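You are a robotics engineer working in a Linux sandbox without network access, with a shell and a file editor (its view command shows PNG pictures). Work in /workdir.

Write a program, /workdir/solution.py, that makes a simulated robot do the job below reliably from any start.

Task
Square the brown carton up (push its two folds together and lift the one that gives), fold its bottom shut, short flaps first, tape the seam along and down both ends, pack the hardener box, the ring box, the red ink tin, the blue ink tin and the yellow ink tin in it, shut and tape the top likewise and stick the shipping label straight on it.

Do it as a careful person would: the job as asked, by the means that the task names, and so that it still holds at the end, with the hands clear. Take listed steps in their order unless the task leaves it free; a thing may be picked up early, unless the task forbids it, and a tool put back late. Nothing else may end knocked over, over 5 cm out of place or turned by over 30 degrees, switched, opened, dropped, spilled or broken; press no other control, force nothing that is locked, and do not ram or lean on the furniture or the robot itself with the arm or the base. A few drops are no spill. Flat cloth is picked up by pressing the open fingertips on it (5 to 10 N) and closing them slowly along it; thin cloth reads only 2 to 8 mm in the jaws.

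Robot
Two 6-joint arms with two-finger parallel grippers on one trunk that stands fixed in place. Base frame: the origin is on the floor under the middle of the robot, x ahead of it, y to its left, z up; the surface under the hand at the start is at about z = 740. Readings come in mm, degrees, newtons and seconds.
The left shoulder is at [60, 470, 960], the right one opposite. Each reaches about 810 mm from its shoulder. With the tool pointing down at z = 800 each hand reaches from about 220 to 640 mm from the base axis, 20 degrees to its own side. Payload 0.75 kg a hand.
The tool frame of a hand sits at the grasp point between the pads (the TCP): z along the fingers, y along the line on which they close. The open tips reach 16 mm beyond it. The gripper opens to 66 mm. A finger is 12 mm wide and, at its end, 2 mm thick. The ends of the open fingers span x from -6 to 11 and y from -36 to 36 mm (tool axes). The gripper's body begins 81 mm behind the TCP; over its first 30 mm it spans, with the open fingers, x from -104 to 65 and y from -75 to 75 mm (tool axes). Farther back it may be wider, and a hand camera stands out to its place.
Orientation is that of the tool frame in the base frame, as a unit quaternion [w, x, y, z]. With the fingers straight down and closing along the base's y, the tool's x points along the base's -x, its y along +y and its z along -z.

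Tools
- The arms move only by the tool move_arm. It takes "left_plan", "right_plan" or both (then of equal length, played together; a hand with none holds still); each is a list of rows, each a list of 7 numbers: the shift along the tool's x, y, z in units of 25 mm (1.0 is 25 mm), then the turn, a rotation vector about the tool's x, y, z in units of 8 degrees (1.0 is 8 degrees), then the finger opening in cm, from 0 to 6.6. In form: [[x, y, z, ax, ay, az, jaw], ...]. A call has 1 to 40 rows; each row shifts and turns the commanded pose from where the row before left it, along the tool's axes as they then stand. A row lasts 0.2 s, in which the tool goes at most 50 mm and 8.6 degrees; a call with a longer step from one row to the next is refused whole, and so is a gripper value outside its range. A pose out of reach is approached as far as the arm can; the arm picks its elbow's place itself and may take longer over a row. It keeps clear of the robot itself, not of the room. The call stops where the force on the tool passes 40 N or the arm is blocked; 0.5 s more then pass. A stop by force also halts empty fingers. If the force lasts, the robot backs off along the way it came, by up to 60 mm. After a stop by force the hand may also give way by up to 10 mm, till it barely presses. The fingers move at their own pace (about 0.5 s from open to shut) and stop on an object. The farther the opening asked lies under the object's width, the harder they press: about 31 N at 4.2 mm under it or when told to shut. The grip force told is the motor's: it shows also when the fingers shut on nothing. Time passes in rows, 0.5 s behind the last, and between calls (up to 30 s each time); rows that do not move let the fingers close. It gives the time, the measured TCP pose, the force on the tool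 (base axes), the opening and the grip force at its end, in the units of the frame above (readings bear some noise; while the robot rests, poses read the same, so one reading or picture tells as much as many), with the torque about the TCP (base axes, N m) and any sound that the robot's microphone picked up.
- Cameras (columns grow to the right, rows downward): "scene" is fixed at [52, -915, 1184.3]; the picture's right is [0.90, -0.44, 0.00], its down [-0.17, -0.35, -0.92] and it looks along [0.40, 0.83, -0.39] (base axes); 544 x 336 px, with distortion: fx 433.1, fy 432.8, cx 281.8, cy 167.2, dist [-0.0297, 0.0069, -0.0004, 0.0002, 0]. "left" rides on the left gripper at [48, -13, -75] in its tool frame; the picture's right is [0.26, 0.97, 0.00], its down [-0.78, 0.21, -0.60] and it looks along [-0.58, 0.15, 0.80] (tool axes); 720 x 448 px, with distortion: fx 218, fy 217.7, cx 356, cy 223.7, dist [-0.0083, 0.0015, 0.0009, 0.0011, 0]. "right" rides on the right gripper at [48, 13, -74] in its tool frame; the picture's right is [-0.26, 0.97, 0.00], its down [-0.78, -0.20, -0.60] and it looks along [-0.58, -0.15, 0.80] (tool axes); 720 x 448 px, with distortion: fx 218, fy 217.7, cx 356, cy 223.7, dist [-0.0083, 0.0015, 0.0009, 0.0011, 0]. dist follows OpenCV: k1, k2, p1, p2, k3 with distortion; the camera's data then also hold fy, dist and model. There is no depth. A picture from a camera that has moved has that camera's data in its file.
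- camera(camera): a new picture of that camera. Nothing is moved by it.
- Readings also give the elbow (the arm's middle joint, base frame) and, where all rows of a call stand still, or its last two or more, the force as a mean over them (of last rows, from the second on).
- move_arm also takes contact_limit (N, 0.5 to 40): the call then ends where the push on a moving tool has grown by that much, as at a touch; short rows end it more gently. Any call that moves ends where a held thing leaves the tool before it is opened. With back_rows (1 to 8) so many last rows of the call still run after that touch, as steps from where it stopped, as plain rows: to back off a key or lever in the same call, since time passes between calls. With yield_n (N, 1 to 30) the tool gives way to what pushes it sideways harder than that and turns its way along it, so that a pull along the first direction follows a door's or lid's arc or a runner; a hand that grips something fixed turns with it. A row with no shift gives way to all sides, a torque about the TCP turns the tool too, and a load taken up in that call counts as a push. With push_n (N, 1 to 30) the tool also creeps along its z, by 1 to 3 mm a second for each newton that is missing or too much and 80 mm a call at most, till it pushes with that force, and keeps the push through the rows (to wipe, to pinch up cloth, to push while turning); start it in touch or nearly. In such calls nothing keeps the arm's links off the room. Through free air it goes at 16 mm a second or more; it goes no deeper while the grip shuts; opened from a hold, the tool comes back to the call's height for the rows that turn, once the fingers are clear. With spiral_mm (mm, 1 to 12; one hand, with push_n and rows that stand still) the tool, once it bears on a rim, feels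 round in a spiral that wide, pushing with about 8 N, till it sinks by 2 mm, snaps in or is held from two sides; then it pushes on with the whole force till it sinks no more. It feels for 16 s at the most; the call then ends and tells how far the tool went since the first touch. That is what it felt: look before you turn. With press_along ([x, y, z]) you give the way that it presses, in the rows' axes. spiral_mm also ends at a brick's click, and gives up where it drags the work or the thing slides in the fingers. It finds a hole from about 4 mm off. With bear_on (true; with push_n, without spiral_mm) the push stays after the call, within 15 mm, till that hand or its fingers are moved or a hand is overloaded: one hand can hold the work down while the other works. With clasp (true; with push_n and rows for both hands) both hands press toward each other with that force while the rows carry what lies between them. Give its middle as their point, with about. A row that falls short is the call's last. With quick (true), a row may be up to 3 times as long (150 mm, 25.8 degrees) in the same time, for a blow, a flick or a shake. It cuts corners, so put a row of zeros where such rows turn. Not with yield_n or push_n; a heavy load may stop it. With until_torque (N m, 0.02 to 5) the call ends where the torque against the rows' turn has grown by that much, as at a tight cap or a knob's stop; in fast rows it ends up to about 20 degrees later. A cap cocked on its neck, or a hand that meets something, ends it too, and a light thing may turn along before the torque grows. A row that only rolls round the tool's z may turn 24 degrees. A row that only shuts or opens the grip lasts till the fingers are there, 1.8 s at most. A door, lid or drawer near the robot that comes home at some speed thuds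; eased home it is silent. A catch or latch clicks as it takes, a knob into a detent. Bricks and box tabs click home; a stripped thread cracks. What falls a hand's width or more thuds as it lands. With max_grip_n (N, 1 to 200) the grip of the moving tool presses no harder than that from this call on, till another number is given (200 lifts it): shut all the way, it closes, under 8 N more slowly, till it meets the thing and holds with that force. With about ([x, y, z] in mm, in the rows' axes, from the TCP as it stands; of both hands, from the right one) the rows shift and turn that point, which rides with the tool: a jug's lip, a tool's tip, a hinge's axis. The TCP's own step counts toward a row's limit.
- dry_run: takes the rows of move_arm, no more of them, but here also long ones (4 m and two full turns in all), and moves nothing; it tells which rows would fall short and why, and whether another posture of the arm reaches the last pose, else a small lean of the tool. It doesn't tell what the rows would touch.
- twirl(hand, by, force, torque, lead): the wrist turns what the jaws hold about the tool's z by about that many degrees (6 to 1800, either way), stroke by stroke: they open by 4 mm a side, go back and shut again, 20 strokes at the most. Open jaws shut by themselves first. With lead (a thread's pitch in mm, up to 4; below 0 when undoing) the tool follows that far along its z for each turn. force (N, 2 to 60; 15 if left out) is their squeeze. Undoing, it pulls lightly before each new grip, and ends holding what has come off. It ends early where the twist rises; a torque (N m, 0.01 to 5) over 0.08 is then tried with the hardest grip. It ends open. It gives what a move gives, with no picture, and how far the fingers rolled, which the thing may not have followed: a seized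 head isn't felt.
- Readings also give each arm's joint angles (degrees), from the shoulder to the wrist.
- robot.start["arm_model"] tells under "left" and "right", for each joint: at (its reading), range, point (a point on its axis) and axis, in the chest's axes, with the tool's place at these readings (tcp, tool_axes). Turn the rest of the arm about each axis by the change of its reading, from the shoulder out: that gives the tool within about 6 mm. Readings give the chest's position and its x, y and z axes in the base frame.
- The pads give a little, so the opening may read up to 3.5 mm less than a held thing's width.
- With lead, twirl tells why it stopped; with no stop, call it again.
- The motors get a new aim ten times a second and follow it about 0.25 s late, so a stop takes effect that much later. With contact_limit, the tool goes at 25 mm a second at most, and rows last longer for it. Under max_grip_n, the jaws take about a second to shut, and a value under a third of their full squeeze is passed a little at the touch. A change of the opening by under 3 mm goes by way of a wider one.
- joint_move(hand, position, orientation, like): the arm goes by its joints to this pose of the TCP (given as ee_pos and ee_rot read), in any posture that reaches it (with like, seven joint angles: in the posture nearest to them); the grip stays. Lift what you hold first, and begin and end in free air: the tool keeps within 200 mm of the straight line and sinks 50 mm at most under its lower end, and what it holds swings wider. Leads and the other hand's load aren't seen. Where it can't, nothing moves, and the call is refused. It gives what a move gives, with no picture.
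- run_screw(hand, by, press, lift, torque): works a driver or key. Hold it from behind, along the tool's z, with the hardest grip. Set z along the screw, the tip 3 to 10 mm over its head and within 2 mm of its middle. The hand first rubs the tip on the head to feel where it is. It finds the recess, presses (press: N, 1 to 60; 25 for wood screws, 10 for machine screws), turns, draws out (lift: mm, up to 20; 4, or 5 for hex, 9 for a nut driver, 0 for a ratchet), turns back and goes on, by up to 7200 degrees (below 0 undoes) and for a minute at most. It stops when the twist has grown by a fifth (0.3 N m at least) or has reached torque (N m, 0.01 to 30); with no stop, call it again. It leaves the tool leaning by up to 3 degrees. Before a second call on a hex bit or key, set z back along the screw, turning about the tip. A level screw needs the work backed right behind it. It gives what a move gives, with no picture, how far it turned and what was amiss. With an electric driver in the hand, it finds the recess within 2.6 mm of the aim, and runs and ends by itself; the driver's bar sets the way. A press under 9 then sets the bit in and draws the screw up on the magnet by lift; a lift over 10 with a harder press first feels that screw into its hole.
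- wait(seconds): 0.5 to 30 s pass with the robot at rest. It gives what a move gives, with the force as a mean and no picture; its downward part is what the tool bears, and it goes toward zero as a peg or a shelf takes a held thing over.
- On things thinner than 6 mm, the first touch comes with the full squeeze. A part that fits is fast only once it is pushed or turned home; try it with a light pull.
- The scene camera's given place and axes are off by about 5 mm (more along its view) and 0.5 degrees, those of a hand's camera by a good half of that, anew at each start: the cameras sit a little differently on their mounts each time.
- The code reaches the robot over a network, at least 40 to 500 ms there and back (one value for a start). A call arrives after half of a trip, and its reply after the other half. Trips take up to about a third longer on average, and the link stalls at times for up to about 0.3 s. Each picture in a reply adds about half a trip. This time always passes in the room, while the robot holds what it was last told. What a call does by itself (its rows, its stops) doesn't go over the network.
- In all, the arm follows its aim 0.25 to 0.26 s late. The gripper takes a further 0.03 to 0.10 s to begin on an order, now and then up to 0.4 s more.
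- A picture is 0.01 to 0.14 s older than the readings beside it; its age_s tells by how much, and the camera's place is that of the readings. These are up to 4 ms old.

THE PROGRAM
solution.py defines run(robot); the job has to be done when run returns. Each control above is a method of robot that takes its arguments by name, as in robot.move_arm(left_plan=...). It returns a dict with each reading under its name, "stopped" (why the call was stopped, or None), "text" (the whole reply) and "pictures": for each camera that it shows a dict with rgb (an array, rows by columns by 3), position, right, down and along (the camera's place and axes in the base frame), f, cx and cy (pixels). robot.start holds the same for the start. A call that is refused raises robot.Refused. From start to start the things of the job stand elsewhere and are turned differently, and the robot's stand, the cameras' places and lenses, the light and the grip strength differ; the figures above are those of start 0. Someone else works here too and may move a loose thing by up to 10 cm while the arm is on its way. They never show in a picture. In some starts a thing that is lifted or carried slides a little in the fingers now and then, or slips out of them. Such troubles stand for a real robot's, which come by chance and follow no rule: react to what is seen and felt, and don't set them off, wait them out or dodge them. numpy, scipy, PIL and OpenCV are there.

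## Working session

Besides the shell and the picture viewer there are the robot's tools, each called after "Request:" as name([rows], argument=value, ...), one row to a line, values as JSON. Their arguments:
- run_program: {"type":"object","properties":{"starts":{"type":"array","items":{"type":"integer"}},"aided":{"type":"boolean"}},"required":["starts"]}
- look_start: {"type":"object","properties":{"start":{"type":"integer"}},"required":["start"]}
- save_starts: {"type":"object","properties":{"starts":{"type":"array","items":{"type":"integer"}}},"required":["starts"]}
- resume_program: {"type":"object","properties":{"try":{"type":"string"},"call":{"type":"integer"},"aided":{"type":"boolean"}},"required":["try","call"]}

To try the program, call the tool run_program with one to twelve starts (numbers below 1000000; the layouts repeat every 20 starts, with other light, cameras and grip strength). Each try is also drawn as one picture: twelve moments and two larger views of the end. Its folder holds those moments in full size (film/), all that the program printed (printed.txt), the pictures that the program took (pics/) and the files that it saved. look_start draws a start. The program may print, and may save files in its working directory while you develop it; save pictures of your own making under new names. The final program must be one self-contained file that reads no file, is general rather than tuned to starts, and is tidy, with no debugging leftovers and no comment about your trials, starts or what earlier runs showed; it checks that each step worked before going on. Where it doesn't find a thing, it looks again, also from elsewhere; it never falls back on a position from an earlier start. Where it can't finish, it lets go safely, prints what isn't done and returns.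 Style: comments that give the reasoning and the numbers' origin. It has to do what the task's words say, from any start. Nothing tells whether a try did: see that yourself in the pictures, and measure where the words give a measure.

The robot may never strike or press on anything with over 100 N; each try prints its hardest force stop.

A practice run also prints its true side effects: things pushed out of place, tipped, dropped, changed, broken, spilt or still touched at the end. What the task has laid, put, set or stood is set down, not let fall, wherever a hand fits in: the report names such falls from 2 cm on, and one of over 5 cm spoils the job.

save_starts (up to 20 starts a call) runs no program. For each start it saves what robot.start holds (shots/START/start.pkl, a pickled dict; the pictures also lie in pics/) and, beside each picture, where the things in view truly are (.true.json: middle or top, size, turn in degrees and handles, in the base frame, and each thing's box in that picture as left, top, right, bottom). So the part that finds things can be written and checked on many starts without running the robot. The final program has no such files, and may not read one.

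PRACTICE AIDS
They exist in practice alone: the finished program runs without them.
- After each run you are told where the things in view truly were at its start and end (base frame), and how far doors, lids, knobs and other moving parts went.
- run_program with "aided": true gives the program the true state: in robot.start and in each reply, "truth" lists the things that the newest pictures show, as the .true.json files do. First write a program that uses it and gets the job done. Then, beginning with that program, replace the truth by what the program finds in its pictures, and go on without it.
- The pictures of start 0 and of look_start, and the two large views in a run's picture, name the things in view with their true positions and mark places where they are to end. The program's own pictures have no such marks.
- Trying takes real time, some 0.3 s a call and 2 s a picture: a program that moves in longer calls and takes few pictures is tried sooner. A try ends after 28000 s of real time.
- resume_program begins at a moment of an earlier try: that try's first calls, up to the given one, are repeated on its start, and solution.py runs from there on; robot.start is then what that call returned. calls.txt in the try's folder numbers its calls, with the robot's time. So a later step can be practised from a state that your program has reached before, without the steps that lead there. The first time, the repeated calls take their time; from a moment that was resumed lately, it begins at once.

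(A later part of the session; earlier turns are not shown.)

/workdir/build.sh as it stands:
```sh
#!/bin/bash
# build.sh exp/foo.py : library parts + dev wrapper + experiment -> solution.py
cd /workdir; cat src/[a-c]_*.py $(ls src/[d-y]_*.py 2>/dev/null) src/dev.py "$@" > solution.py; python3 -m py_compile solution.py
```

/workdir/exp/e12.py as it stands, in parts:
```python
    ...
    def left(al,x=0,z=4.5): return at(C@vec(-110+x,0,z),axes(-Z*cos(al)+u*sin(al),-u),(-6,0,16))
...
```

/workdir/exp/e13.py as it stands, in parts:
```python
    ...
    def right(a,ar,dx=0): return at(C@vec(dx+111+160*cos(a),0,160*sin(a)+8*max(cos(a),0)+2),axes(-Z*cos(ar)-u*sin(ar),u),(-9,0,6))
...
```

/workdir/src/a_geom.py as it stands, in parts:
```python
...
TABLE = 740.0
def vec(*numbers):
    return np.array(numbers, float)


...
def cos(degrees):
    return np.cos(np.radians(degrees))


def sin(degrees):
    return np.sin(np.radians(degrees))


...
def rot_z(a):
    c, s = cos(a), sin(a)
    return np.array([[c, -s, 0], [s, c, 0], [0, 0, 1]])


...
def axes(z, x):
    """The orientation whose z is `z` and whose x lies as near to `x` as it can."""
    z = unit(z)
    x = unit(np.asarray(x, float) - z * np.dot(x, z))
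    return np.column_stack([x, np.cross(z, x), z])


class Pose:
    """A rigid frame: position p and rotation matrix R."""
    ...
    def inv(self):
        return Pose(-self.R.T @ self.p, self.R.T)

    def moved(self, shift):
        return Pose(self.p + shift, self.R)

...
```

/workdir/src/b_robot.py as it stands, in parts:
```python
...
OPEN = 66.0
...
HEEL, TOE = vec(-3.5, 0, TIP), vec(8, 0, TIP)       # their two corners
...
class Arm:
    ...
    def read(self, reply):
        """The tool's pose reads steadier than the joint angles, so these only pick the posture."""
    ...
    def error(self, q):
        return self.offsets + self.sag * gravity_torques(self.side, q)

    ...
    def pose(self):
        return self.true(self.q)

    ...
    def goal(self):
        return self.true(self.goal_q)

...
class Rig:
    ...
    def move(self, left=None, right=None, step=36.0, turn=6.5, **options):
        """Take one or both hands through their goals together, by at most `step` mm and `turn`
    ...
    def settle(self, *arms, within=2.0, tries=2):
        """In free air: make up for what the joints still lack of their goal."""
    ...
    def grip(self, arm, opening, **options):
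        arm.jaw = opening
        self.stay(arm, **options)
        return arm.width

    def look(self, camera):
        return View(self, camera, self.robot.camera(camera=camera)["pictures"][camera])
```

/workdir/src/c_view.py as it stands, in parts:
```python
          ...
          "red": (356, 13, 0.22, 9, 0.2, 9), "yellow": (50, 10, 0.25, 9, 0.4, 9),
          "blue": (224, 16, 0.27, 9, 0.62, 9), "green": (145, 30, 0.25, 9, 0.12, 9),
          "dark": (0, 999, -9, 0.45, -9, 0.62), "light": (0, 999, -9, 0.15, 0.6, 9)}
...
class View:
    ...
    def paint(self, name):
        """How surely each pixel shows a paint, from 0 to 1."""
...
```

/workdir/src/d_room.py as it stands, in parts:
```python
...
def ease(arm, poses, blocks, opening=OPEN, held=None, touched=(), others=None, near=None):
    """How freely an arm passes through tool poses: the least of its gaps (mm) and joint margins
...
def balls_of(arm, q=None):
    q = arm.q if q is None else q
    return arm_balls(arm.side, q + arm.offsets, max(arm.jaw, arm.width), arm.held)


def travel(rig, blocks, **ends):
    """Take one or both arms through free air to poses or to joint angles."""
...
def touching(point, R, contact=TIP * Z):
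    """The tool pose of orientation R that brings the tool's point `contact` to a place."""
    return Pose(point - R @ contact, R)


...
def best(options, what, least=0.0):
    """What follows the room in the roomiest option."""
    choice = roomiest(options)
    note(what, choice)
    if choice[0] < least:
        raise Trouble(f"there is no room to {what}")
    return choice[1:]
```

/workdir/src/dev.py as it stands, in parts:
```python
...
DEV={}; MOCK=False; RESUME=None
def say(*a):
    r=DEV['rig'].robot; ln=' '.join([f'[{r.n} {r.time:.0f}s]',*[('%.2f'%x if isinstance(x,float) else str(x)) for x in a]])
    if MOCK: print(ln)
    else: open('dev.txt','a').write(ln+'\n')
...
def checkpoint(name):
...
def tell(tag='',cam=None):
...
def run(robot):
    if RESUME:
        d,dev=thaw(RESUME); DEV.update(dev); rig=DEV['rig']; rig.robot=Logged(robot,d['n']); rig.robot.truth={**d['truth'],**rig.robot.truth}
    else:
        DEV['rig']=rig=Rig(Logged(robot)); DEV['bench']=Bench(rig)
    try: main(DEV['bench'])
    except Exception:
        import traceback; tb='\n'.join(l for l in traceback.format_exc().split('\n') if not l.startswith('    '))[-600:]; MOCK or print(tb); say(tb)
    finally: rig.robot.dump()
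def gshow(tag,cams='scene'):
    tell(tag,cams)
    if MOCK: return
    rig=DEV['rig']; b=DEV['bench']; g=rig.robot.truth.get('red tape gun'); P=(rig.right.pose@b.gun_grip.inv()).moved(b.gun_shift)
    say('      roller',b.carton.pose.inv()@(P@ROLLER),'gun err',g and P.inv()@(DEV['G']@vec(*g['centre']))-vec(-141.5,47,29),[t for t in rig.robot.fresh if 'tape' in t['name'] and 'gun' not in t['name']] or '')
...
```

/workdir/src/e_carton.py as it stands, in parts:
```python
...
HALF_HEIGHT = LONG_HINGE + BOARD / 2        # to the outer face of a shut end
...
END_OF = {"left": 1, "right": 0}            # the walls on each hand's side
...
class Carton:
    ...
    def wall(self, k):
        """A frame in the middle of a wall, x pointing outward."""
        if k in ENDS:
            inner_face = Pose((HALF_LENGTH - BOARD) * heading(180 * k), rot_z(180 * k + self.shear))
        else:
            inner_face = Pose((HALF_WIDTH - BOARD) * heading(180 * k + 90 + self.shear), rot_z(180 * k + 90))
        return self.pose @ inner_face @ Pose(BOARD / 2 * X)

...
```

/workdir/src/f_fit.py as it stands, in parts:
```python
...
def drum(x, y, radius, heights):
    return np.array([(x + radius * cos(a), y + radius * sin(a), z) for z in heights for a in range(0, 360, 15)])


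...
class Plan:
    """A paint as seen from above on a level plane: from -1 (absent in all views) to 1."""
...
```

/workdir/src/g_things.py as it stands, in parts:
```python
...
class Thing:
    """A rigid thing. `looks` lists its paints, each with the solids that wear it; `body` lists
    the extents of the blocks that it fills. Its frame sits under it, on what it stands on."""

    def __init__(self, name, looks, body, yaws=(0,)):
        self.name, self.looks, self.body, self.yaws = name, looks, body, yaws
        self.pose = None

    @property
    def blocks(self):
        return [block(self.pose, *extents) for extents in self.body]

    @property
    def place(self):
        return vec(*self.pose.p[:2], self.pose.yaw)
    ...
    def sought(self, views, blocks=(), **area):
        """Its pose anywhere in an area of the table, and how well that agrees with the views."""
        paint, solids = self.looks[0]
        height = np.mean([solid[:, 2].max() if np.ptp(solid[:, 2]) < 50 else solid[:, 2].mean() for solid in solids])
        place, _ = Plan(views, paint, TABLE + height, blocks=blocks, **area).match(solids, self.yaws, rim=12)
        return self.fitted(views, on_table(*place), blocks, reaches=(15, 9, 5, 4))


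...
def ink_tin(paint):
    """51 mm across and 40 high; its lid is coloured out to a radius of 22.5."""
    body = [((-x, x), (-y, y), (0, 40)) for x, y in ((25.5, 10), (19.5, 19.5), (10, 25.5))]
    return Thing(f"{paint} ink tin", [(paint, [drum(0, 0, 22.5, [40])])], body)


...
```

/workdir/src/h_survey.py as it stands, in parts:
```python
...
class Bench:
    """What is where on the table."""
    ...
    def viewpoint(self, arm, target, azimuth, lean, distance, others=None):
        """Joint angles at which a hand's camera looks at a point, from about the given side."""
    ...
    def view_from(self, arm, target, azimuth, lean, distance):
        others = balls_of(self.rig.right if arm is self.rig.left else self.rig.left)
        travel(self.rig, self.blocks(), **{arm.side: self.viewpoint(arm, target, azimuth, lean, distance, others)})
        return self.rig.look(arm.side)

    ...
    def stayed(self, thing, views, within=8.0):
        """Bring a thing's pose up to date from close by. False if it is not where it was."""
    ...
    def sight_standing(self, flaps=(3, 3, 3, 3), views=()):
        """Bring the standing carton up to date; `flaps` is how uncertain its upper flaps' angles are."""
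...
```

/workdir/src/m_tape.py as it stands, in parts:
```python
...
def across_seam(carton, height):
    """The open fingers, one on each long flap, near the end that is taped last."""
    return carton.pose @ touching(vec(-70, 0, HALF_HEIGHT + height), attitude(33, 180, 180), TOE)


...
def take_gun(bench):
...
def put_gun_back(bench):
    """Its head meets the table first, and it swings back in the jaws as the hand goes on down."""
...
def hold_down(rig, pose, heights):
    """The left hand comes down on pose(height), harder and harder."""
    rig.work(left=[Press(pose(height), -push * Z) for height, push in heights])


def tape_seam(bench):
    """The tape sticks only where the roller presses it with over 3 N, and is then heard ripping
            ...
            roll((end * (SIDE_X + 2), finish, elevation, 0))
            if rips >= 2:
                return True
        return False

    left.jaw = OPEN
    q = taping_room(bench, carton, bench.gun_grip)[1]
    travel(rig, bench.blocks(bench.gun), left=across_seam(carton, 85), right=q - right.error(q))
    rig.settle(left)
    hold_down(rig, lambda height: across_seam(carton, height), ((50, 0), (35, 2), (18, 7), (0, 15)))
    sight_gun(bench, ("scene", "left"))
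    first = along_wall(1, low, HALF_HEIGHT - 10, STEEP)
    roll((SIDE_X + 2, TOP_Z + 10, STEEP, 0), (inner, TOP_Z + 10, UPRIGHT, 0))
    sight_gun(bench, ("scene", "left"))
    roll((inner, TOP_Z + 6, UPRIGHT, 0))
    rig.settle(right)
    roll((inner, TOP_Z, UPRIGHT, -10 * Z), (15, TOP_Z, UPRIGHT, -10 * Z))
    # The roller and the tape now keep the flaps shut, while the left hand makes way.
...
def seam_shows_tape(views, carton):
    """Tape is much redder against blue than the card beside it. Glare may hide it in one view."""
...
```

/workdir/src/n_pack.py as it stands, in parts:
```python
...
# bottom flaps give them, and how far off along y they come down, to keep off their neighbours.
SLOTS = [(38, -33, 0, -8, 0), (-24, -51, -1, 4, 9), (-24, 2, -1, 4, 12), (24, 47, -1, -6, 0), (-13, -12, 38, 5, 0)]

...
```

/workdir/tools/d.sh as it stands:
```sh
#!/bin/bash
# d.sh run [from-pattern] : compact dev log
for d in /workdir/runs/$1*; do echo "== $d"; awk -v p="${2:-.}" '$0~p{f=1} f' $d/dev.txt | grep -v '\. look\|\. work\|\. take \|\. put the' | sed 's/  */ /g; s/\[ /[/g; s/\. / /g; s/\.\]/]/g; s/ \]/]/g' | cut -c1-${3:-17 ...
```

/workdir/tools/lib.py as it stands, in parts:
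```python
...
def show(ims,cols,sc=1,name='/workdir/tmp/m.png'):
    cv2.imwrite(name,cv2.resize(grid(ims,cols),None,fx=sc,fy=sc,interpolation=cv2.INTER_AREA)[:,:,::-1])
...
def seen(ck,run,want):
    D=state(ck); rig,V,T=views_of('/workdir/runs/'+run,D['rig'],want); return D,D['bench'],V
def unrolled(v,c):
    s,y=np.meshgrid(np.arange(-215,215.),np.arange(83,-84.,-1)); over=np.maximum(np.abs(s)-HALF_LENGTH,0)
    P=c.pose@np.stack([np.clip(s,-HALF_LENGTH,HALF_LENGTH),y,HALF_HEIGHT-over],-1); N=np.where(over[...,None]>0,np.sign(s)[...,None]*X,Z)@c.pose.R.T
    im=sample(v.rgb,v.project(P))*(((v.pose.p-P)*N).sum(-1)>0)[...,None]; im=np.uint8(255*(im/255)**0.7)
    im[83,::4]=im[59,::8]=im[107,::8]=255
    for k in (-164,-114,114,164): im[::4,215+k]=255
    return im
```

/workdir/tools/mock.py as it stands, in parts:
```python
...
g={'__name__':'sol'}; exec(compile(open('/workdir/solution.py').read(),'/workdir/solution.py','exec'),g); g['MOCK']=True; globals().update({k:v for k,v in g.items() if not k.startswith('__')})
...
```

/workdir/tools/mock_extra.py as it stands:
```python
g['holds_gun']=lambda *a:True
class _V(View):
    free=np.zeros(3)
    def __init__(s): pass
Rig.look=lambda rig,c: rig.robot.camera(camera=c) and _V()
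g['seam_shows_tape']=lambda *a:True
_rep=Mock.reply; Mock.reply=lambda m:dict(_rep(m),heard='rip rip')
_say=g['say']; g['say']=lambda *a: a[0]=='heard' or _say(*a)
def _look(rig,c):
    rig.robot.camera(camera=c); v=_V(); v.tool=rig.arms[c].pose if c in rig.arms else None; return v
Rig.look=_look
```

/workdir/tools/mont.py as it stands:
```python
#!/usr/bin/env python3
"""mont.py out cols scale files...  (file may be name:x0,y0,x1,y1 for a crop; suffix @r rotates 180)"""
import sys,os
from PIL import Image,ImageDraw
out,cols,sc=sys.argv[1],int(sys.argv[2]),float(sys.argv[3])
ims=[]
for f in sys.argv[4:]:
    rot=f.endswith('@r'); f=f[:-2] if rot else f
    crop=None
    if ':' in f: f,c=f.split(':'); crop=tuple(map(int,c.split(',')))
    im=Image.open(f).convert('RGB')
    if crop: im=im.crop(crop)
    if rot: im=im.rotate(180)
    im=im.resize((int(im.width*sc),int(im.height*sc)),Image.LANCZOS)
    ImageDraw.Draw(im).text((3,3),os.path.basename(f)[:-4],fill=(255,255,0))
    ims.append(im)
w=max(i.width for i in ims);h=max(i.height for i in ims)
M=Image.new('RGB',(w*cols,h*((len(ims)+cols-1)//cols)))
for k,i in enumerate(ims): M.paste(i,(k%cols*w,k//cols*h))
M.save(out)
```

```bash
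cd /workdir && tools/d.sh 055
```

```text
== /workdir/runs/055_start14
[294 464s]  carton 0.96 [363 -1 -18 -1 1 1 -27 -24]
[294 464s] seen: L err[3.2 0.3 0.2] F[-3 6 -3] w66 R err[-4 -1.1 -0.2] F[4 0 0] w66 | C[364 -0 792] y161.3 W 91/91 B 91 91 90 90 T -0 -0 -24 -25
[294 464s]  pack the carton 6.69
[296 470s]  ring box 1.00 [-0.2 0.1 0]
[304 480s]  way in 5.95 26.00 90.00
[308 489s]  held 0.95 [-1.7 -0.6 0.6] 0.16
[308 489s]  carton still 0.69 [4.2 -1 -1.6]
[319 504s]  carton 0.94 [363 -2 -18 -1 1 1 -27 -23]
[319 504s] seen: L err[2.6 -0.5 0.6] F[1 -0 -2] w64 R err[-4.5 -1.9 -0.4] F[0 -0 0] w66 | C[364 -1 792] y161.3 W 91/91 B 91? 91 90 90 T -0 -0 -24 -25
[319 504s]  ring box 0.50 [41.6 -35.1 -44.8]
[319 504s] true ring[36 -32 -33]t0
[321 511s]  red ink tin 0.92 [2.9 -0.9 0]
[329 521s]  way in 6.19 26.00 75.03
[333 530s]  held 0.87 [0.6 -0.5 -1.8] -0.96
[333 530s]  carton still 0.77 [-0.4 1.1 0.6]
[344 546s]  carton 0.91 [363 -4 -18 -1 1 1 -27 -23]
[344 546s] seen: L err[-0.6 -0.6 -0.2] F[5 -6 3] w66 R err[-4.5 -2 0.2] F[1 0 0] w66 | C[364 -2 792] y161.8 W 91/91 B 90? 90 90 90 T -0 -0 -24 -25
[344 546s]  ring box 0.62 [43 -35.1 -44.8]
[344 546s]  red ink tin 0.92 [-18.3 -52.7 -45.8]
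[344 546s] true ring[41 -33 -33]t0 ink [-18 -55 -26]t6
[346 549s]  blue ink tin 0.46 [0.7 -2.7 0]
[354 559s]  way in 12.11 8.00 119.94
[358 564s]  held 0.27 [0.8 -0.2 1.1] 0.58
[358 564s]  carton still 0.82 [0.1 -0.3 -0.1]
[369 578s]  carton 0.93 [363 -4 -18 -1 1 1 -27 -23]
[369 578s] seen: L err[2.3 -1.9 1.3] F[0 -1 -3] w66 R err[-4.5 -2 0.4] F[1 -0 -1] w66 | C[364 -2 792] y161.8 W 91/91 B 90? 90 90? 90 T -0 -0 -24 -25
[369 578s]  ring box 0.58 [43 -35 -44.8]
[369 578s]  red ink tin 1.00 [-18.6 -52.9 -45.8]
[369 578s]  blue ink tin 0.83 [-19.5 4.4 -45.8]
[369 578s] true ring[41 -33 -33]t0 ink [-18 -55 -26]t6 ink [-21 2 -26]t6
[371 584s]  yellow ink tin 1.00 [-0.1 -0.9 0]
[378 593s]  way in 6.30 26.00 -119.86
[383 604s]  held 0.91 [0 -0.4 0.7] 0.21
[383 604s]  carton still 0.71 [-0.8 0.4 -0.6]
[394 621s]  carton 0.94 [363 -4 -18 -1 0 1 -27 -24]
[394 621s] seen: L err[-0.8 -2.9 -3.7] F[2 -3 -1] w66 R err[-4.5 -2.1 0.4] F[-1 0 -0] w66 | C[364 -2 792] y161.8 W 91/91 B 90? 90? 90? 90 T -0 -0 -24 -25
[394 621s]  ring box 0.70 [43 -32.8 -44.8]
[394 621s]  red ink tin 0.92 [-18.1 -52.7 -45.8]
[394 621s]  blue ink tin 0.88 [-19.3 4.1 -45.8]
[394 621s]  yellow ink tin 0.54 [21.3 48 -45.8]
[394 621s] true ring[41 -33 -33]t0 ink [-18 -55 -26]t6 ink [-21 2 -26]t6 ink [17 44 -26]t6
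[396 624s]  hardener box 1.00 [0.8 -1 0]
[402 632s]  way in 11.93 8.00 90.00
[406 637s]  held 0.96 [1.8 -0.8 -0.8] -0.10
[406 637s]  carton still 0.71 [-0.6 0.2 0]
[417 651s]  carton 0.88 [363 -4 -18 -1 0 1 -27 -23]
[417 651s] seen: L err[0.6 -1.9 -0.4] F[4 -7 2] w66 R err[-4.5 -2 0.4] F[1 -0 0] w66 | C[364 -2 792] y161.8 W 91/91 B 90? 90 90? 90 T -0 -0 -24 -25
[417 651s]  ring box 0.59 [42.8 -34.9 -44.8]
[417 651s]  red ink tin 0.50 [-18 -51.9 -45.8]
[417 651s]  blue ink tin 0.33 [-19 5.3 -45.8]
[417 651s]  yellow ink tin 0.33 [18.5 47.3 -45.8]
[417 651s]  hardener box 0.74 [-11.5 -13 -6.8]
[417 651s] true hard[-11 -15 10]t4 ring[41 -33 -33]t0 ink [-18 -55 -26]t6 ink [-21 2 -26]t6 ink [17 44 -26]t6
[418 653s] CHECKPOINT packed wall=175
[418 653s]  fold the short flaps 18.25
[424 665s] in: L err[-0.8 -3.6 4.2] F[-0 -1 4] w66 R err[8.5 1.9 16.9] F[3 0 7] w66 | C[364 -3 792] y161.8 W 91/91 B 90 90 90 90 T 113 120 -24? -25?
[431 670s] pinched: L err[2.4 -0.4 -2.2] F[4 -7 -0] w15 R err[-2.3 8.2 10.4] F[-7 -4 6] w19 | C[364 -3 792] y161.8 W 91/91 B 90 90 90 90 T 146 163 -24? -25?
[433 673s] carried: L err[-1 0.2 -3.9] F[-4 6 1] w15 R err[-5.5 14.2 9] F[3 4 2] w19 | C[397 -56 792] y152.3 W 91/91 B 90 90 90 90 T 146 162 -24? -25?
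[438 680s]  carton 0.85 [396 -59 -29 0 91 91 -26 -24]
[438 680s] seen: L err[-0.6 -0.6 1.4] F[1 -0 2] w66 R err[-0.7 2.2 3.8] F[3 1 1] w66 | C[397 -59 792] y151.1 W 91/91 B 90 90 90 90 T 86 96 -24 -25
[438 680s] true hard[-11 -16 10]t4 ring[41 -33 -33]t0 ink [-20 2 -26]t6 ink [17 44 -26]t5
[439 682s] CHECKPOINT short2 wall=205
[439 682s]  bend the long flaps 17.00
[457 706s] bent: L err[-2.2 -0.8 -2] F[2 -4 6] w0 R err[-0.6 0.3 -2.2] F[4 3 7] w0 | C[397 -59 792] y151.1 W 91/91 B 90 90 90 90? T 90 95 90 90
[462 714s]  carton 0.83 [397 -59 -29 -0 91 91 46 45]
[462 714s] seen: L err[-0.7 4.1 3.5] F[2 -3 0] w0 R err[-0.9 -0.1 -1.4] F[0 0 -2] w0 | C[397 -59 792] y151.1 W 91/91 B 90? 90 90 90? T 87 95 44 45
[463 715s] CHECKPOINT long2 wall=239
```

```bash
cd /workdir; cat > tmp/t31.py <<'E'
exec(open('tools/lib.py').read())
D,b,V=seen('055_start14/ck_packed.pkl','055_start14',[346,356,368])
ims=[]
for v in V:
    m=v.paint('blue')*v.free; rgb=np.float32(v.rgb/v.rig.white['left']); hsv=cv2.cvtColor(rgb,cv2.COLOR_RGB2HSV)
    sat=(abs(hsv[...,0]-224)<16)*(hsv[...,1]>0.3)*hsv[...,2]; y,x=np.unravel_index(cv2.blur(np.float32(sat),(21,21)).argmax(),sat.shape)
    x0,y0=np.clip(x-100,0,520),np.clip(y-100,0,248); print(v.n,x,y,hsv[y-2:y+3,x-2:x+3].mean((0,1)).round(2).tolist())
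    ims+=[v.rgb[y0:y0+200,x0:x0+200],np.uint8(m*255)[y0:y0+200,x0:x0+200]]
show(ims,6,1)
E
python3 tmp/t31.py
```

```text
346 348 119 [228.4199981689453, 0.33000001311302185, 1.0]
356 346 236 [224.27999877929688, 0.6399999856948853, 0.7699999809265137]
368 337 87 [227.85000610351562, 0.3700000047683716, 1.0399999618530273]
```

View /workdir/tmp/m.png

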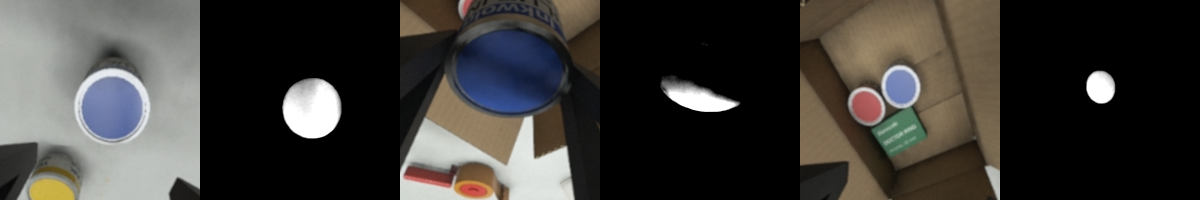

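```bash
cd /workdir && python3 - <<'E'
s=open('src/c_view.py').read()
s=s.replace('''"blue": (224, 16, 0.27, 9, 0.62, 9), "green": (145, 30, 0.25, 9, 0.12, 9),''','''"blue": (224, 16, 0.18, 9, 0.18, 9), "bright blue": (224, 16, 0.27, 9, 0.62, 9),
          "green": (145, 30, 0.25, 9, 0.12, 9),''')
open('src/c_view.py','w').write(s)
s=open('src/g_things.py').read()
s=s.replace('''the extents of the blocks that it fills. Its frame sits under it, on what it stands on."""

    def __init__(self, name, looks, body, yaws=(0,)):
        self.name, self.looks, self.body, self.yaws = name, looks, body, yaws
''','''the extents of the blocks that it fills; `cue` is a stricter paint to search the table for.
    Its frame sits under it, on what it stands on."""

    def __init__(self, name, looks, body, yaws=(0,), cue=None):
        self.name, self.looks, self.body, self.yaws, self.cue = name, looks, body, yaws, cue
''').replace("Plan(views, paint, TABLE + height","Plan(views, self.cue or paint, TABLE + height").replace("[(paint, [drum(0, 0, 22.5, [40])])], body)",'[(paint, [drum(0, 0, 22.5, [40])])], body, cue={"blue": "bright blue"}.get(paint))')
open('src/g_things.py','w').write(s)
s=open('src/m_tape.py').read()
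s=s.replace('''    rig.settle(left)
    hold_down(rig, lambda height: across_seam(carton, height), ((50, 0)''','''    rig.move(left=across_seam(carton, 68), step=9)
    rig.settle(left, within=1, tries=3)
    hold_down(rig, lambda height: across_seam(carton, height), ((50, 0)''')
open('src/m_tape.py','w').write(s)
s=open('src/n_pack.py').read()
s=s.replace("SLOTS = [(38, -33, 0, -8, 0), (-24, -51, -1, 4, 9), (-24, 2, -1, 4, 12), (24, 47","SLOTS = [(37, -33, 0, -8, 0), (-25, -50, -1, 5, 8), (-24, 3, -1, 5, 12), (24, 48")
open('src/n_pack.py','w').write(s)
s=open('src/dev.py').read()
s=s.replace("    try: main(DEV['bench'])","""    b=DEV['bench']; fresh=Bench(rig)
    for t,f in zip([b.gun,b.feeder,b.leaflet,*b.items],[fresh.gun,fresh.feeder,fresh.leaflet,*fresh.items]): vars(t).update({k:v for k,v in vars(f).items() if k!='pose'})
    for k,v in vars(fresh).items(): vars(b).setdefault(k,v)
    try: main(DEV['bench'])""")
open('src/dev.py','w').write(s)
E
cat > exp/p7.py <<'E'

RESUME='055_start14/ck_long2.pkl'
def main(bench):
    rig=bench.rig
    take_gun(bench); gshow('gun','scene right'); checkpoint('gun2')
    say(tape_seam(bench))
    put_gun_back(bench); bench.sight_standing(); seam_shows_tape(bench.carton_views,bench.carton)
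    c=bench.carton
    for side,k in END_OF.items(): bench.view_from(bench.rig.arms[side], c.wall(k) @ (30 * Z), c.wall(k).yaw, 45, 270)
    checkpoint('back2')
    f=bench.feeder.pose
    bench.view_from(rig.left,f@vec(0,-30,75),f.yaw-90-40,55,190)
    bench.view_from(rig.left,f@vec(0,-30,75),f.yaw-180,70,190)
E
./build.sh exp/p7.py;  python3 tools/mock.py 14 | tail -4
```

```text
[524 119s] CHECKPOINT back2 wall=1
[524 119s]  . look 18.14 [ 57.  28. 110. -92.  38. -55.]
[526 121s]  . look 18.07 [   8.   46.   81.   79.   71. -124.]
14 mock: robot time 130 s, 44 calls, 21 pics, cpu 1.5 s
```

Request:
resume_program(try="055_start14", call=463, aided=true)

```text
start 14: the program ran to its end; ended at 858 s after 95 calls; force stops 0; side effects: none; picture: runs/056_start14/film.png
truly, at the start (base frame, mm): brown carton middle [430.0, -120.0, 742.0], turned -90.0 degrees; hardener box middle [532.0, 246.0, 756.0], turned 84.0 degrees; brown carton inside top [385.0, -120.0, 823.0], turned -90.0 degrees; ring box middle [452.0, 120.0, 752.0], turned -109.0 degrees; ink tin middle [364.0, 134.0, 760.0], turned 41.0 degrees; ink tin middle [356.0, 317.0, 760.0], turned -73.0 degrees; ink tin middle [320.0, 224.0, 760.0], turned -2.0 degrees; shipping label middle [570.0, 110.0, 815.0], turned -90.0 degrees; brown carton left bottom flap middle [343.0, -90.0, 748.0], turned to 0.0 degrees (shut 90.0, open 0.0); brown carton front bottom flap middle [339.0, -120.0, 742.0], turned to 0.0 degrees (shut 90.0, open 0.0); brown carton left wall middle [430.0, -90.0, 748.0], turned to 2.0 degrees (shut 90.0, open 0.0); brown carton back bottom flap middle [339.0, -280.0, 751.0], turned to 0.0 degrees (shut 90.0, open 0.0); label feeder middle [596.0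, 110.0, 777.0], turned -90.0 degrees; brown carton left top flap middle [517.0, -90.0, 748.0], turned to 0.0 degrees (shut 90.0, open 0.0); brown carton back wall middle [430.0, -280.0, 751.0], turned to 178.0 degrees (shut 90.0, open 0.0); brown carton front top flap middle [521.0, -120.0, 742.0], turned to 0.0 degrees (shut 90.0, open 0.0)
truly, at the end (base frame, mm): brown carton middle [353.0, -130.0, 792.0], turned 151.0 degrees; shipping label middle [570.0, 110.0, 815.0], turned -90.0 degrees; label feeder middle [596.0, 110.0, 777.0], turned -90.0 degrees; brown carton left top flap middle [456.0, -94.0, 838.0], turned to 91.2 degrees (shut 90.0, open 0.0); brown carton left wall middle [492.0, -114.0, 792.0], turned to 90.6 degrees (shut 90.0, open 0.0); brown carton front top flap middle [373.0, -95.0, 843.0], turned to 90.3 degrees (shut 90.0, open 0.0); brown carton back wall middle [435.0, 12.0, 792.0], turned to 89.4 degrees (shut 90.0, open 0.0); brown carton back top flap middle [415.0, -24.0, 843.0], turned to 90.4 degrees (shut 90.0, open 0.0); brown carton front bottom flap middle [373.0, -95.0, 742.0], turned to 90.0 degrees (shut 90.0, open 0.0); brown carton back bottom flap middle [415.0, -24.0, 742.0], turned to 90.0 degrees (shut 90.0, open 0.0); red tape gun middle [473.0, -523.0, 769.0], turned 11.0 degrees; brown carton right wall middle [297.0, -5.0, 792.0], turned to 90.6 degrees (shut 90.0, open 0.0); carton leaflet middle [829.0, -220.0, 873.0], turned -90.0 degrees
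truly, parts that move: brown carton left bottom flap turns from 90 (shut) to 0 (open) degrees: 0 at the start, 0 to 90.8 on the way, 89.8 at the end; brown carton front bottom flap turns from 90 (shut) to 0 (open) degrees: 0 at the start, 0 to 90.3 on the way, 90 at the end; brown carton left wall turns from 90 (shut) to 0 (open) degrees: 2 at the start, 2 to 90.6 on the way, 90.6 at the end; brown carton back bottom flap turns from 90 (shut) to 0 (open) degrees: 0 at the start, 0 to 90.3 on the way, 90 at the end; brown carton left top flap turns from 90 (shut) to 0 (open) degrees: 0 at the start, 0 to 146.2 on the way, 91.2 at the end; brown carton back wall turns from 90 (shut) to 0 (open) degrees: 178 at the start, 89.4 to 178 on the way, 89.4 at the end; brown carton front top flap turns from 90 (shut) to 0 (open) degrees: 0 at the start, -28.6 to 90.4 on the way, 90.3 at the end; brown carton right top flap turns from 90 (shut) to 0 (open) degrees: -0 at the start, -0 to 163 on the way, 95.3 at the end
```

```bash
cd /workdir && tools/d.sh 056 | sed 's/W 91.*T/T/'
```

```text
== /workdir/runs/056_start14
[466 718s]  tape gun 0.79 [0.5 0.2 0]
[476 730s]  gun in hand 0.98 [-201.5 32.8 19.2] 49.10 [141.1 33 144.3] [1.9 -7.5 4.5]
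[478 730s] gun: L err[-2.5 4.6 3.1] F[2 -2 -1] w0 R err[0.5 -2 0.4] F[0 0 -8] w22 | C[397 -59 792] y151.1 T 87 95 44 45
[478 730s] roller [436 -325.4 70.3] gun err [1.4 6 -4.9] 
[479 731s] CHECKPOINT gun2 wall=14
[491 747s]  gun in hand 0.68 [-201.4 32.6 18.3] 51.12 [136.2 29.8 149.5] [2.3 -6.9 3]
[493 749s] [132 -14 94]: L err[1.3 1.9 -0.1] F[-1 2 21] w65 R err[8.6 -8.4 4.5] F[-3 -2 -6] w22 | C[396 -59 792] y151.2 T 90 95 90 90
[493 749s] roller [149.5 -2.3 -10.5] gun err [1.3 -1.4 -0.2] 
[496 753s] heard rip
[497 753s] [106 -14 94]: L err[1.2 2 -0] F[-1 1 21] w65 R err[2.5 -3.6 -2.6] F[13 1 -4] w24 | C[396 -59 792] y151.2 T 90 95 90 90
[497 753s] roller [109.8 -2.5 -16.4] gun err [0.6 4.2 -0.6] 
[498 757s] heard rip, snap, rip, rip
[499 757s] [106 42 94]: L err[1.1 2 -0] F[-0 2 20] w65 R err[3.3 -2.2 -4.6] F[6 -2 -8] w24 | C[396 -59 792] y151.2 T 90 95 90 90
[499 757s] roller [109.4 -1 37.8] gun err [-0.4 4.7 -0.3] 
[501 758s] [128 42 94]: L err[1.2 2 -0] F[-1 0 20] w65 R err[0.7 -2 4] F[-8 -3 -5] w22 | C[396 -59 792] y151.2 T 90 95 90 90
[501 758s] roller [130 -0.5 46] gun err [3.4 -0.2 1.4] 
[503 763s] [102 74 78]: L err[1.2 2 -0] F[-2 1 20] w65 R err[0.3 -1.9 -2.3] F[6 5 -3] w22 | C[396 -59 792] y151.2 T 90 95 90 90
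[503 763s] roller [102.1 -3 72] gun err [2.3 -0.6 0.4] 
[506 763s]  gun in hand 0.72 [-203.9 33 18.5] 49.72 [141.5 29.7 148] [3.8 -5.7 2.9]
[508 764s] [102 70 78]: L err[1.2 2 -0] F[0 1 20] w65 R err[-0.5 -1.4 -3.1] F[6 6 -3] w22 | C[396 -59 792] y151.2 T 90 95 90 90
[508 764s] roller [102 -3 67.3] gun err [0.5 -1.3 1.5] 
[510 769s] heard rip, rip, rip
[511 769s] [15 64 78]: L err[1.3 2 -0.2] F[-0 0 19] w65 R err[4 -4.6 0.4] F[4 2 4] w22 | C[396 -59 792] y151.2 T 92 95 90 90
[511 769s] roller [22.9 -1.7 64.7] gun err [0.1 -1.3 0.8] 
[512 774s] heard rip, rip
[515 777s]  gun in hand 0.69 [-204 34.9 19.7] 47.22 [148.2 28.9 142.1] [3.8 -5.7 2.9]
[516 783s] heard rip, rip, rip, rip
[517 783s] [-108 64 66]: L err[2.3 3.5 -1.6] F[-1 4 21] w65 R err[4.9 -2.4 -1.8] F[-0 -4 3] w22 | C[396 -59 792] y151.2 T 92 95 90 90
[517 783s] roller [-99.7 0.8 63] gun err [-2.5 0.6 2.5] 
[519 789s] [-134 66 34]: L err[2.3 3.4 -1.6] F[-1 4 21] w65 R err[0.4 0.8 1] F[2 -7 -5] w22 | C[396 -59 792] y151.2 T 92 95 90 90
[519 789s] roller [-133.3 3.1 67.4] gun err [-4.2 1.2 3.1] 
[521 789s]  gun in hand 0.60 [-204.7 33.1 19.3] 48.59 [144.6 29.1 146.3] [1.6 -5.9 4.7]
[522 790s] CHECKPOINT edge wall=87
[524 791s] [-132 46 34]: L err[2.3 3.4 -1.6] F[-0 4 21] w65 R err[0.6 1.3 3.5] F[0 -5 -3] w22 | C[396 -59 792] y151.2 T 92 95 90 90
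[524 791s] roller [-131.8 3.8 50.4] gun err [-2.7 0.2 2.7] 
[526 794s] heard rip
[527 794s] [-106 46 34]: L err[2.3 3.3 -1.6] F[-1 3 20] w65 R err[2.2 -0.7 -5] F[-5 10 -5] w24 | C[396 -59 792] y151.2 T 92 95 90 90
[527 794s] roller [-102.1 -0.6 42.5] gun err [0.7 -7 2.2] 
[528 798s] heard rip, snap, rip
[529 798s] [-106 -6 34]: L err[2.4 3.3 -1.6] F[0 4 21] w65 R err[4.1 -0.2 0.3] F[-6 4 -2] w24 | C[397 -59 792] y151.3 T 92 95 90 90
[529 798s] roller [-101.4 0.5 -5] gun err [0.5 -8.2 1.9] 
[531 799s] [-128 -6 34]: L err[2.3 3.3 -1.6] F[-2 4 22] w65 R err[-0 -0.1 0.9] F[2 -6 -4] w24 | C[397 -59 792] y151.3 T 92 95 90 90
[531 799s] roller [-126 0.6 -3.3] gun err [-0.5 -7.7 1.6] 
[532 805s] heard snap
[533 805s] [-186 119 80]: L err[2.3 3.2 -1.6] F[-1 4 19] w65 R err[-1.7 -1.2 0.4] F[-0 -1 -6] w23 | C[397 -59 792] y151.3 T 92 95 90 90
[533 805s] roller [-184.5 -1.8 119.6] gun err [4.4 -6.8 -0.4] 
[534 807s] True
[541 829s] gun down: L err[5.8 2.2 2.5] F[3 -2 -2] w66 R err[2.5 1.9 0.1] F[-5 0 8] w22 | C[397 -59 792] y151.3 T 91 95 90 90
[545 832s]  tape gun 0.81 [5.8 3.2 0]
[549 837s]  carton 0.92 [397 -59 -29 -0 90 90 89 90]
[549 837s] seen: L err[0.8 2.5 2.7] F[2 -3 1] w66 R err[3.1 -9.3 0.7] F[-1 -1 -3] w50 | C[397 -59 792] y151.3 T 91 95 90 90
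[549 837s]  seam 1.00
[554 846s] CHECKPOINT back2 wall=136
```

```bash
cd /workdir && cat > tmp/t27.py <<'E'
exec(open('tools/lib.py').read())
D,b,V=seen('056_start14/ck_back2.pkl','056_start14',range(547,560))
print([(v.n,v.camera) for v in V])
show([unrolled(v,b.carton) for v in V if v.n in (547,548,551,553)],2,1.0)
show([v.rgb for v in V[-2:]],2,1.0,'/workdir/tmp/m2.png')
E
python3 tmp/t27.py; grep -h heard runs/053_start14/dev.txt runs/052_start14/dev.txt runs/050_start14/dev.txt | tr '\n' ' '
```

```text
[(547, 'left'), (548, 'right'), (549, 'scene'), (551, 'left'), (553, 'right'), (556, 'left'), (558, 'left')]
[201 301s] heard rip, rip [214 314s] heard rip, rip, rip [216 319s] heard rip [220 327s] heard rip, rip, rip, rip [231 340s] heard rip [233 344s] heard rip [237 351s] heard snap [199 299s] heard rip, rip [209 309s] heard rip, rip, rip [212 314s] heard rip [217 323s] heard rip, rip, rip, rip [233 341s] heard snap [197 297s] heard rip [204 307s] heard rip, rip, rip [206 312s] heard rip [211 321s] heard rip, rip, rip [219 332s] heard rip [226 344s] heard snap 
```

View /workdir/tmp/m.png

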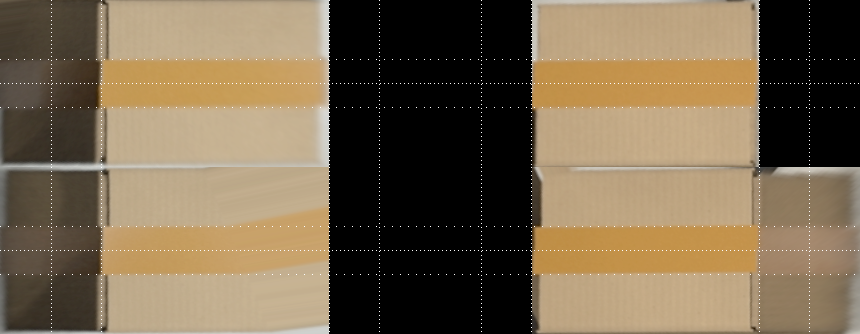

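View /workdir/tmp/m2.png

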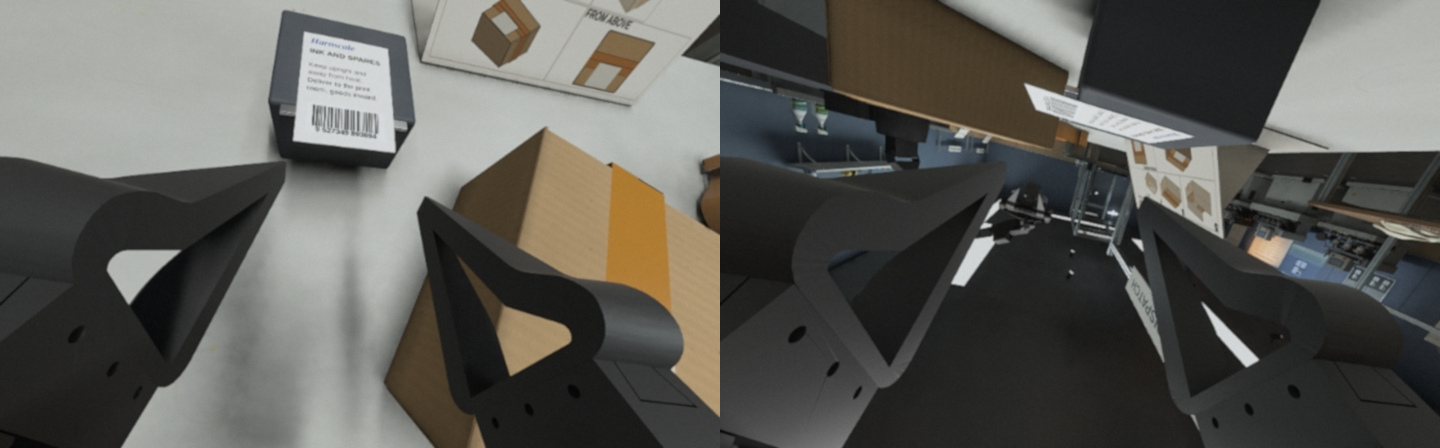

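```bash
cd /workdir; cat > src/o_label.py <<'E'


# ----------------------------------------------------------------------------------------------
# The label. Its frame sits in its middle, x pointing away from the end by which it is held.
# ----------------------------------------------------------------------------------------------

LABEL_HALF = vec(57, 38)
NIP = 13.0          # how much of the label's end the fingers take
PITCH = 30.0        # the lower finger's wedge is 24 degrees


def label_on_feeder(feeder):
    return feeder.pose @ Pose(75 * Z, rot_z(90))


def nipping(label, roll, pitch=PITCH):
    """The shut fingertips on the label's end, one over it and one under it."""
    return label @ touching((NIP - LABEL_HALF[0]) * X, axes(X * cos(pitch) - Z * sin(pitch), roll * Y), (HEEL + TOE) / 2)
E
cat >> src/dev.py <<'E'
def lshow(tag,cams='left right scene'):
    tell(tag,cams)
    if MOCK: return
    rig=DEV['rig']; b=DEV['bench']; g=rig.robot.truth.get('shipping label'); p=DEV['G']@vec(*g['centre'])
    say('      label',rig.robot.n-g['n'],'in carton',b.carton.pose.inv()@p,'in tool',rig.left.pose.inv()@p,{k:v for k,v in g.items() if k not in('name','n','centre')})
E
cat > exp/p7.py <<'E'

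RESUME='056_start14/ck_back2.pkl'
def main(bench):
    rig=bench.rig; arm=rig.left; c=bench.carton
    L=label_on_feeder(bench.feeder); T=c.pose@Pose((0,41.75,HALF_HEIGHT))
    roll,q=best([(lambda r:(r[0],roll,r[1]))(ease(arm,[nipping(L,roll).moved(-45*L.R[:,0]),nipping(L,roll),nipping(T,roll).moved(90*Z),nipping(T,roll)],bench.blocks(bench.feeder,c),20)) for roll in (1,-1)],'label')
    rig.grip(arm,26); rig.right.jaw=OPEN
    travel(rig,bench.blocks(),left=q-arm.error(q),right=bench.viewpoint(rig.right,L.p-40*X+30*Z,-95,65,330,balls_of(arm,q)))
    bench.stayed(bench.feeder,[rig.look(k) for k in rig.mounts]); L=label_on_feeder(bench.feeder); G=nipping(L,roll)
    rig.settle(arm); rig.move(left=G,step=8); rig.settle(arm,within=1); lshow('at','left right')
    rig.grip(arm,0,max_grip_n=15); lshow('nipped','left right')
    for s in (50,100,160):
        rig.move(left=G.moved(L.R@vec(1-cos(PITCH),0,sin(PITCH))*s),step=4); lshow('peel%d'%s,'left right')
    checkpoint('peeled')
    rig.move(left=[arm.goal.moved(60*Z),nipping(T,roll).moved(110*Z)],step=15)
    travel(rig,bench.blocks(),right=bench.viewpoint(rig.right,T.p+40*Z,c.pose.yaw-90,65,260,balls_of(arm)))
    lshow('hover'); DEV['roll']=roll; checkpoint('hover')
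E
./build.sh exp/p7.py;  python3 tools/mock.py 14 | tail -9
```

```text
[554 0s]  . label 23.02 -1 [ 57.  40. 100.  88. -47.  42.]
[555 1s]  . look 19.69 [22. 30. 91. 80. 55. 68.]
[562 15s]  . label feeder 1.00 [0. 0. 0.]
[567 25s] CHECKPOINT peeled wall=0
[568 29s]  . look 19.42 [ 39.  -5. 144. 138.  30.  29.]
[569 31s] CHECKPOINT hover wall=0
14 mock: robot time 31 s, 11 calls, 3 pics, cpu 0.4 s
```

Request:
resume_program(try="056_start14", call=554, aided=true)

```text
start 14: the program ran to its end; ended at 884 s after 34 calls; force stops 0; side effects: sp label is still touched; picture: runs/057_start14/film.png
truly, at the start (base frame, mm): brown carton middle [430.0, -120.0, 742.0], turned -90.0 degrees; hardener box middle [532.0, 246.0, 756.0], turned 84.0 degrees; brown carton inside top [385.0, -120.0, 823.0], turned -90.0 degrees; ring box middle [452.0, 120.0, 752.0], turned -109.0 degrees; ink tin middle [364.0, 134.0, 760.0], turned 41.0 degrees; ink tin middle [356.0, 317.0, 760.0], turned -73.0 degrees; ink tin middle [320.0, 224.0, 760.0], turned -2.0 degrees; shipping label middle [570.0, 110.0, 815.0], turned -90.0 degrees; brown carton left bottom flap middle [343.0, -90.0, 748.0], turned to 0.0 degrees (shut 90.0, open 0.0); brown carton front bottom flap middle [339.0, -120.0, 742.0], turned to 0.0 degrees (shut 90.0, open 0.0); brown carton left wall middle [430.0, -90.0, 748.0], turned to 2.0 degrees (shut 90.0, open 0.0); brown carton back bottom flap middle [339.0, -280.0, 751.0], turned to 0.0 degrees (shut 90.0, open 0.0); label feeder middle [596.0, 110.0, 777.0], turned -90.0 degrees; brown carton left top flap middle [517.0, -90.0, 748.0], turned to 0.0 degrees (shut 90.0, open 0.0); brown carton back wall middle [430.0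, -280.0, 751.0], turned to 178.0 degrees (shut 90.0, open 0.0); brown carton front top flap middle [521.0, -120.0, 742.0], turned to 0.0 degrees (shut 90.0, open 0.0)
truly, at the end (base frame, mm): brown carton middle [353.0, -130.0, 792.0], turned 151.0 degrees; shipping label middle [403.0, -14.0, 922.0], turned -119.0 degrees; brown carton back top flap middle [415.0, -24.0, 843.0], turned to 90.4 degrees (shut 90.0, open 0.0); brown carton right top flap middle [332.0, -25.0, 835.0], turned to 95.3 degrees (shut 90.0, open 0.0); brown carton front top flap middle [373.0, -95.0, 843.0], turned to 90.3 degrees (shut 90.0, open 0.0); brown carton back wall middle [435.0, 12.0, 792.0], turned to 89.4 degrees (shut 90.0, open 0.0); brown carton right wall middle [297.0, -5.0, 792.0], turned to 90.6 degrees (shut 90.0, open 0.0); brown carton left top flap middle [456.0, -94.0, 838.0], turned to 91.2 degrees (shut 90.0, open 0.0); brown carton front bottom flap middle [373.0, -95.0, 742.0], turned to 90.0 degrees (shut 90.0, open 0.0); brown carton left wall middle [492.0, -114.0, 792.0], turned to 90.6 degrees (shut 90.0, open 0.0); label feeder middle [596.0, 110.0, 777.0], turned -90.0 degrees; red tape gun middle [473.0, -523.0, 769.0], turned 11.0 degrees
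truly, parts that move: brown carton left bottom flap turns from 90 (shut) to 0 (open) degrees: 0 at the start, 0 to 0 on the way, 0 at the end; brown carton front bottom flap turns from 90 (shut) to 0 (open) degrees: 0 at the start, 0 to 90.1 on the way, 90 at the end; brown carton left wall turns from 90 (shut) to 0 (open) degrees: 2 at the start, 2 to 90.6 on the way, 90.6 at the end; brown carton back bottom flap turns from 90 (shut) to 0 (open) degrees: 0 at the start, 0 to 0 on the way, 0 at the end; brown carton left top flap turns from 90 (shut) to 0 (open) degrees: 0 at the start, 0 to 91.7 on the way, 91.2 at the end; brown carton back wall turns from 90 (shut) to 0 (open) degrees: 178 at the start, 89.4 to 178 on the way, 89.4 at the end; brown carton front top flap turns from 90 (shut) to 0 (open) degrees: 0 at the start, 0 to 90.4 on the way, 90.3 at the end; brown carton back top flap turns from 90 (shut) to 0 (open) degrees: 44.6 at the start, 44.6 to 90.4 on the way, 90.4 at the end
```

```bash
cd /workdir && tools/d.sh 057 . 220| sed 's/R err.*//'; ls runs/057_start14/*.png | xargs -n1 basename | tr '\n' ' '
```

```text
== /workdir/runs/057_start14
[554 846s]  label 23.02 -1 [57 40 100 88 -47 42]
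[562 861s]  label feeder 0.70 [-0.1 -0.7 0]
[569 867s] at: L err[-0.2 1.7 -2.5] F[3 -3 -2] w26 
[569 867s] label 0 in carton [69.4 233.6 22.8] in tool [3.1 -23.5 51.5] {'size': [76.0, 114.0, 0.0], 'yaw': -90.0, 'tilt': 0, 'foot_top_z': [814.0, 816.0]}
[572 869s] nipped: L err[-0.3 2 1.9] F[-0 -1 0] w4 
[572 869s] label 0 in carton [69.4 233.6 25.8] in tool [3.4 -22 52.4] {'size': [76.0, 114.0, 0.0], 'yaw': -90.0, 'tilt': 0, 'foot_top_z': [815.0, 822.0]}
[575 871s] peel50: L err[-1.4 0.7 -3.8] F[-0 1 -2] w0 
[575 871s] label 0 in carton [73.9 233.9 36.8] in tool [3.5 -14.6 55] {'size': [76.0, 114.0, 0.0], 'yaw': -90.0, 'tilt': 13, 'foot_top_z': [815.0, 844.0]}
[578 874s] peel100: L err[-0.5 0.5 -3.2] F[-0 -0 -3] w0 
[578 874s] label 0 in carton [77.4 235.8 49.8] in tool [3.2 -1.7 58.3] {'size': [76.0, 114.0, 0.0], 'yaw': -90.0, 'tilt': 29, 'foot_top_z': [815.0, 869.0]}
[581 876s] peel160: L err[-1.2 0.7 -3.7] F[-0 -0 -3] w0 
[581 876s] label 0 in carton [77.4 235.8 69.8] in tool [3.6 10.3 56.7] {'size': [76.0, 114.0, 0.0], 'yaw': -90.0, 'tilt': 43, 'foot_top_z': [826.0, 899.0]}
[582 877s] CHECKPOINT peeled wall=31
[587 883s] hover: L err[0.9 4.2 -3] F[2 -4 -2] w0 
[587 883s] label 0 in carton [-15.1 43.6 129.8] in tool [4.7 10.2 56.9] {'size': [76.0, 114.0, 0.0], 'yaw': -119.0, 'tilt': 44, 'foot_top_z': [885.0, 959.0]}
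[588 884s] CHECKPOINT hover wall=41
c560_left.png c561_right.png c562_scene.png c568_left.png c569_right.png c571_left.png c572_right.png c574_left.png c575_right.png c577_left.png c578_right.png c580_left.png c581_right.png c585_left.png c586_right.png c587_scene.png film.png 
```

```bash
cd /workdir && R=runs/057_start14; python3 tools/mont.py tmp/m.png 3 0.62 $R/c572_right.png $R/c578_right.png $R/c581_right.png $R/c585_left.png $R/c586_right.png $R/c587_scene.png
```

```text
(no output)
```

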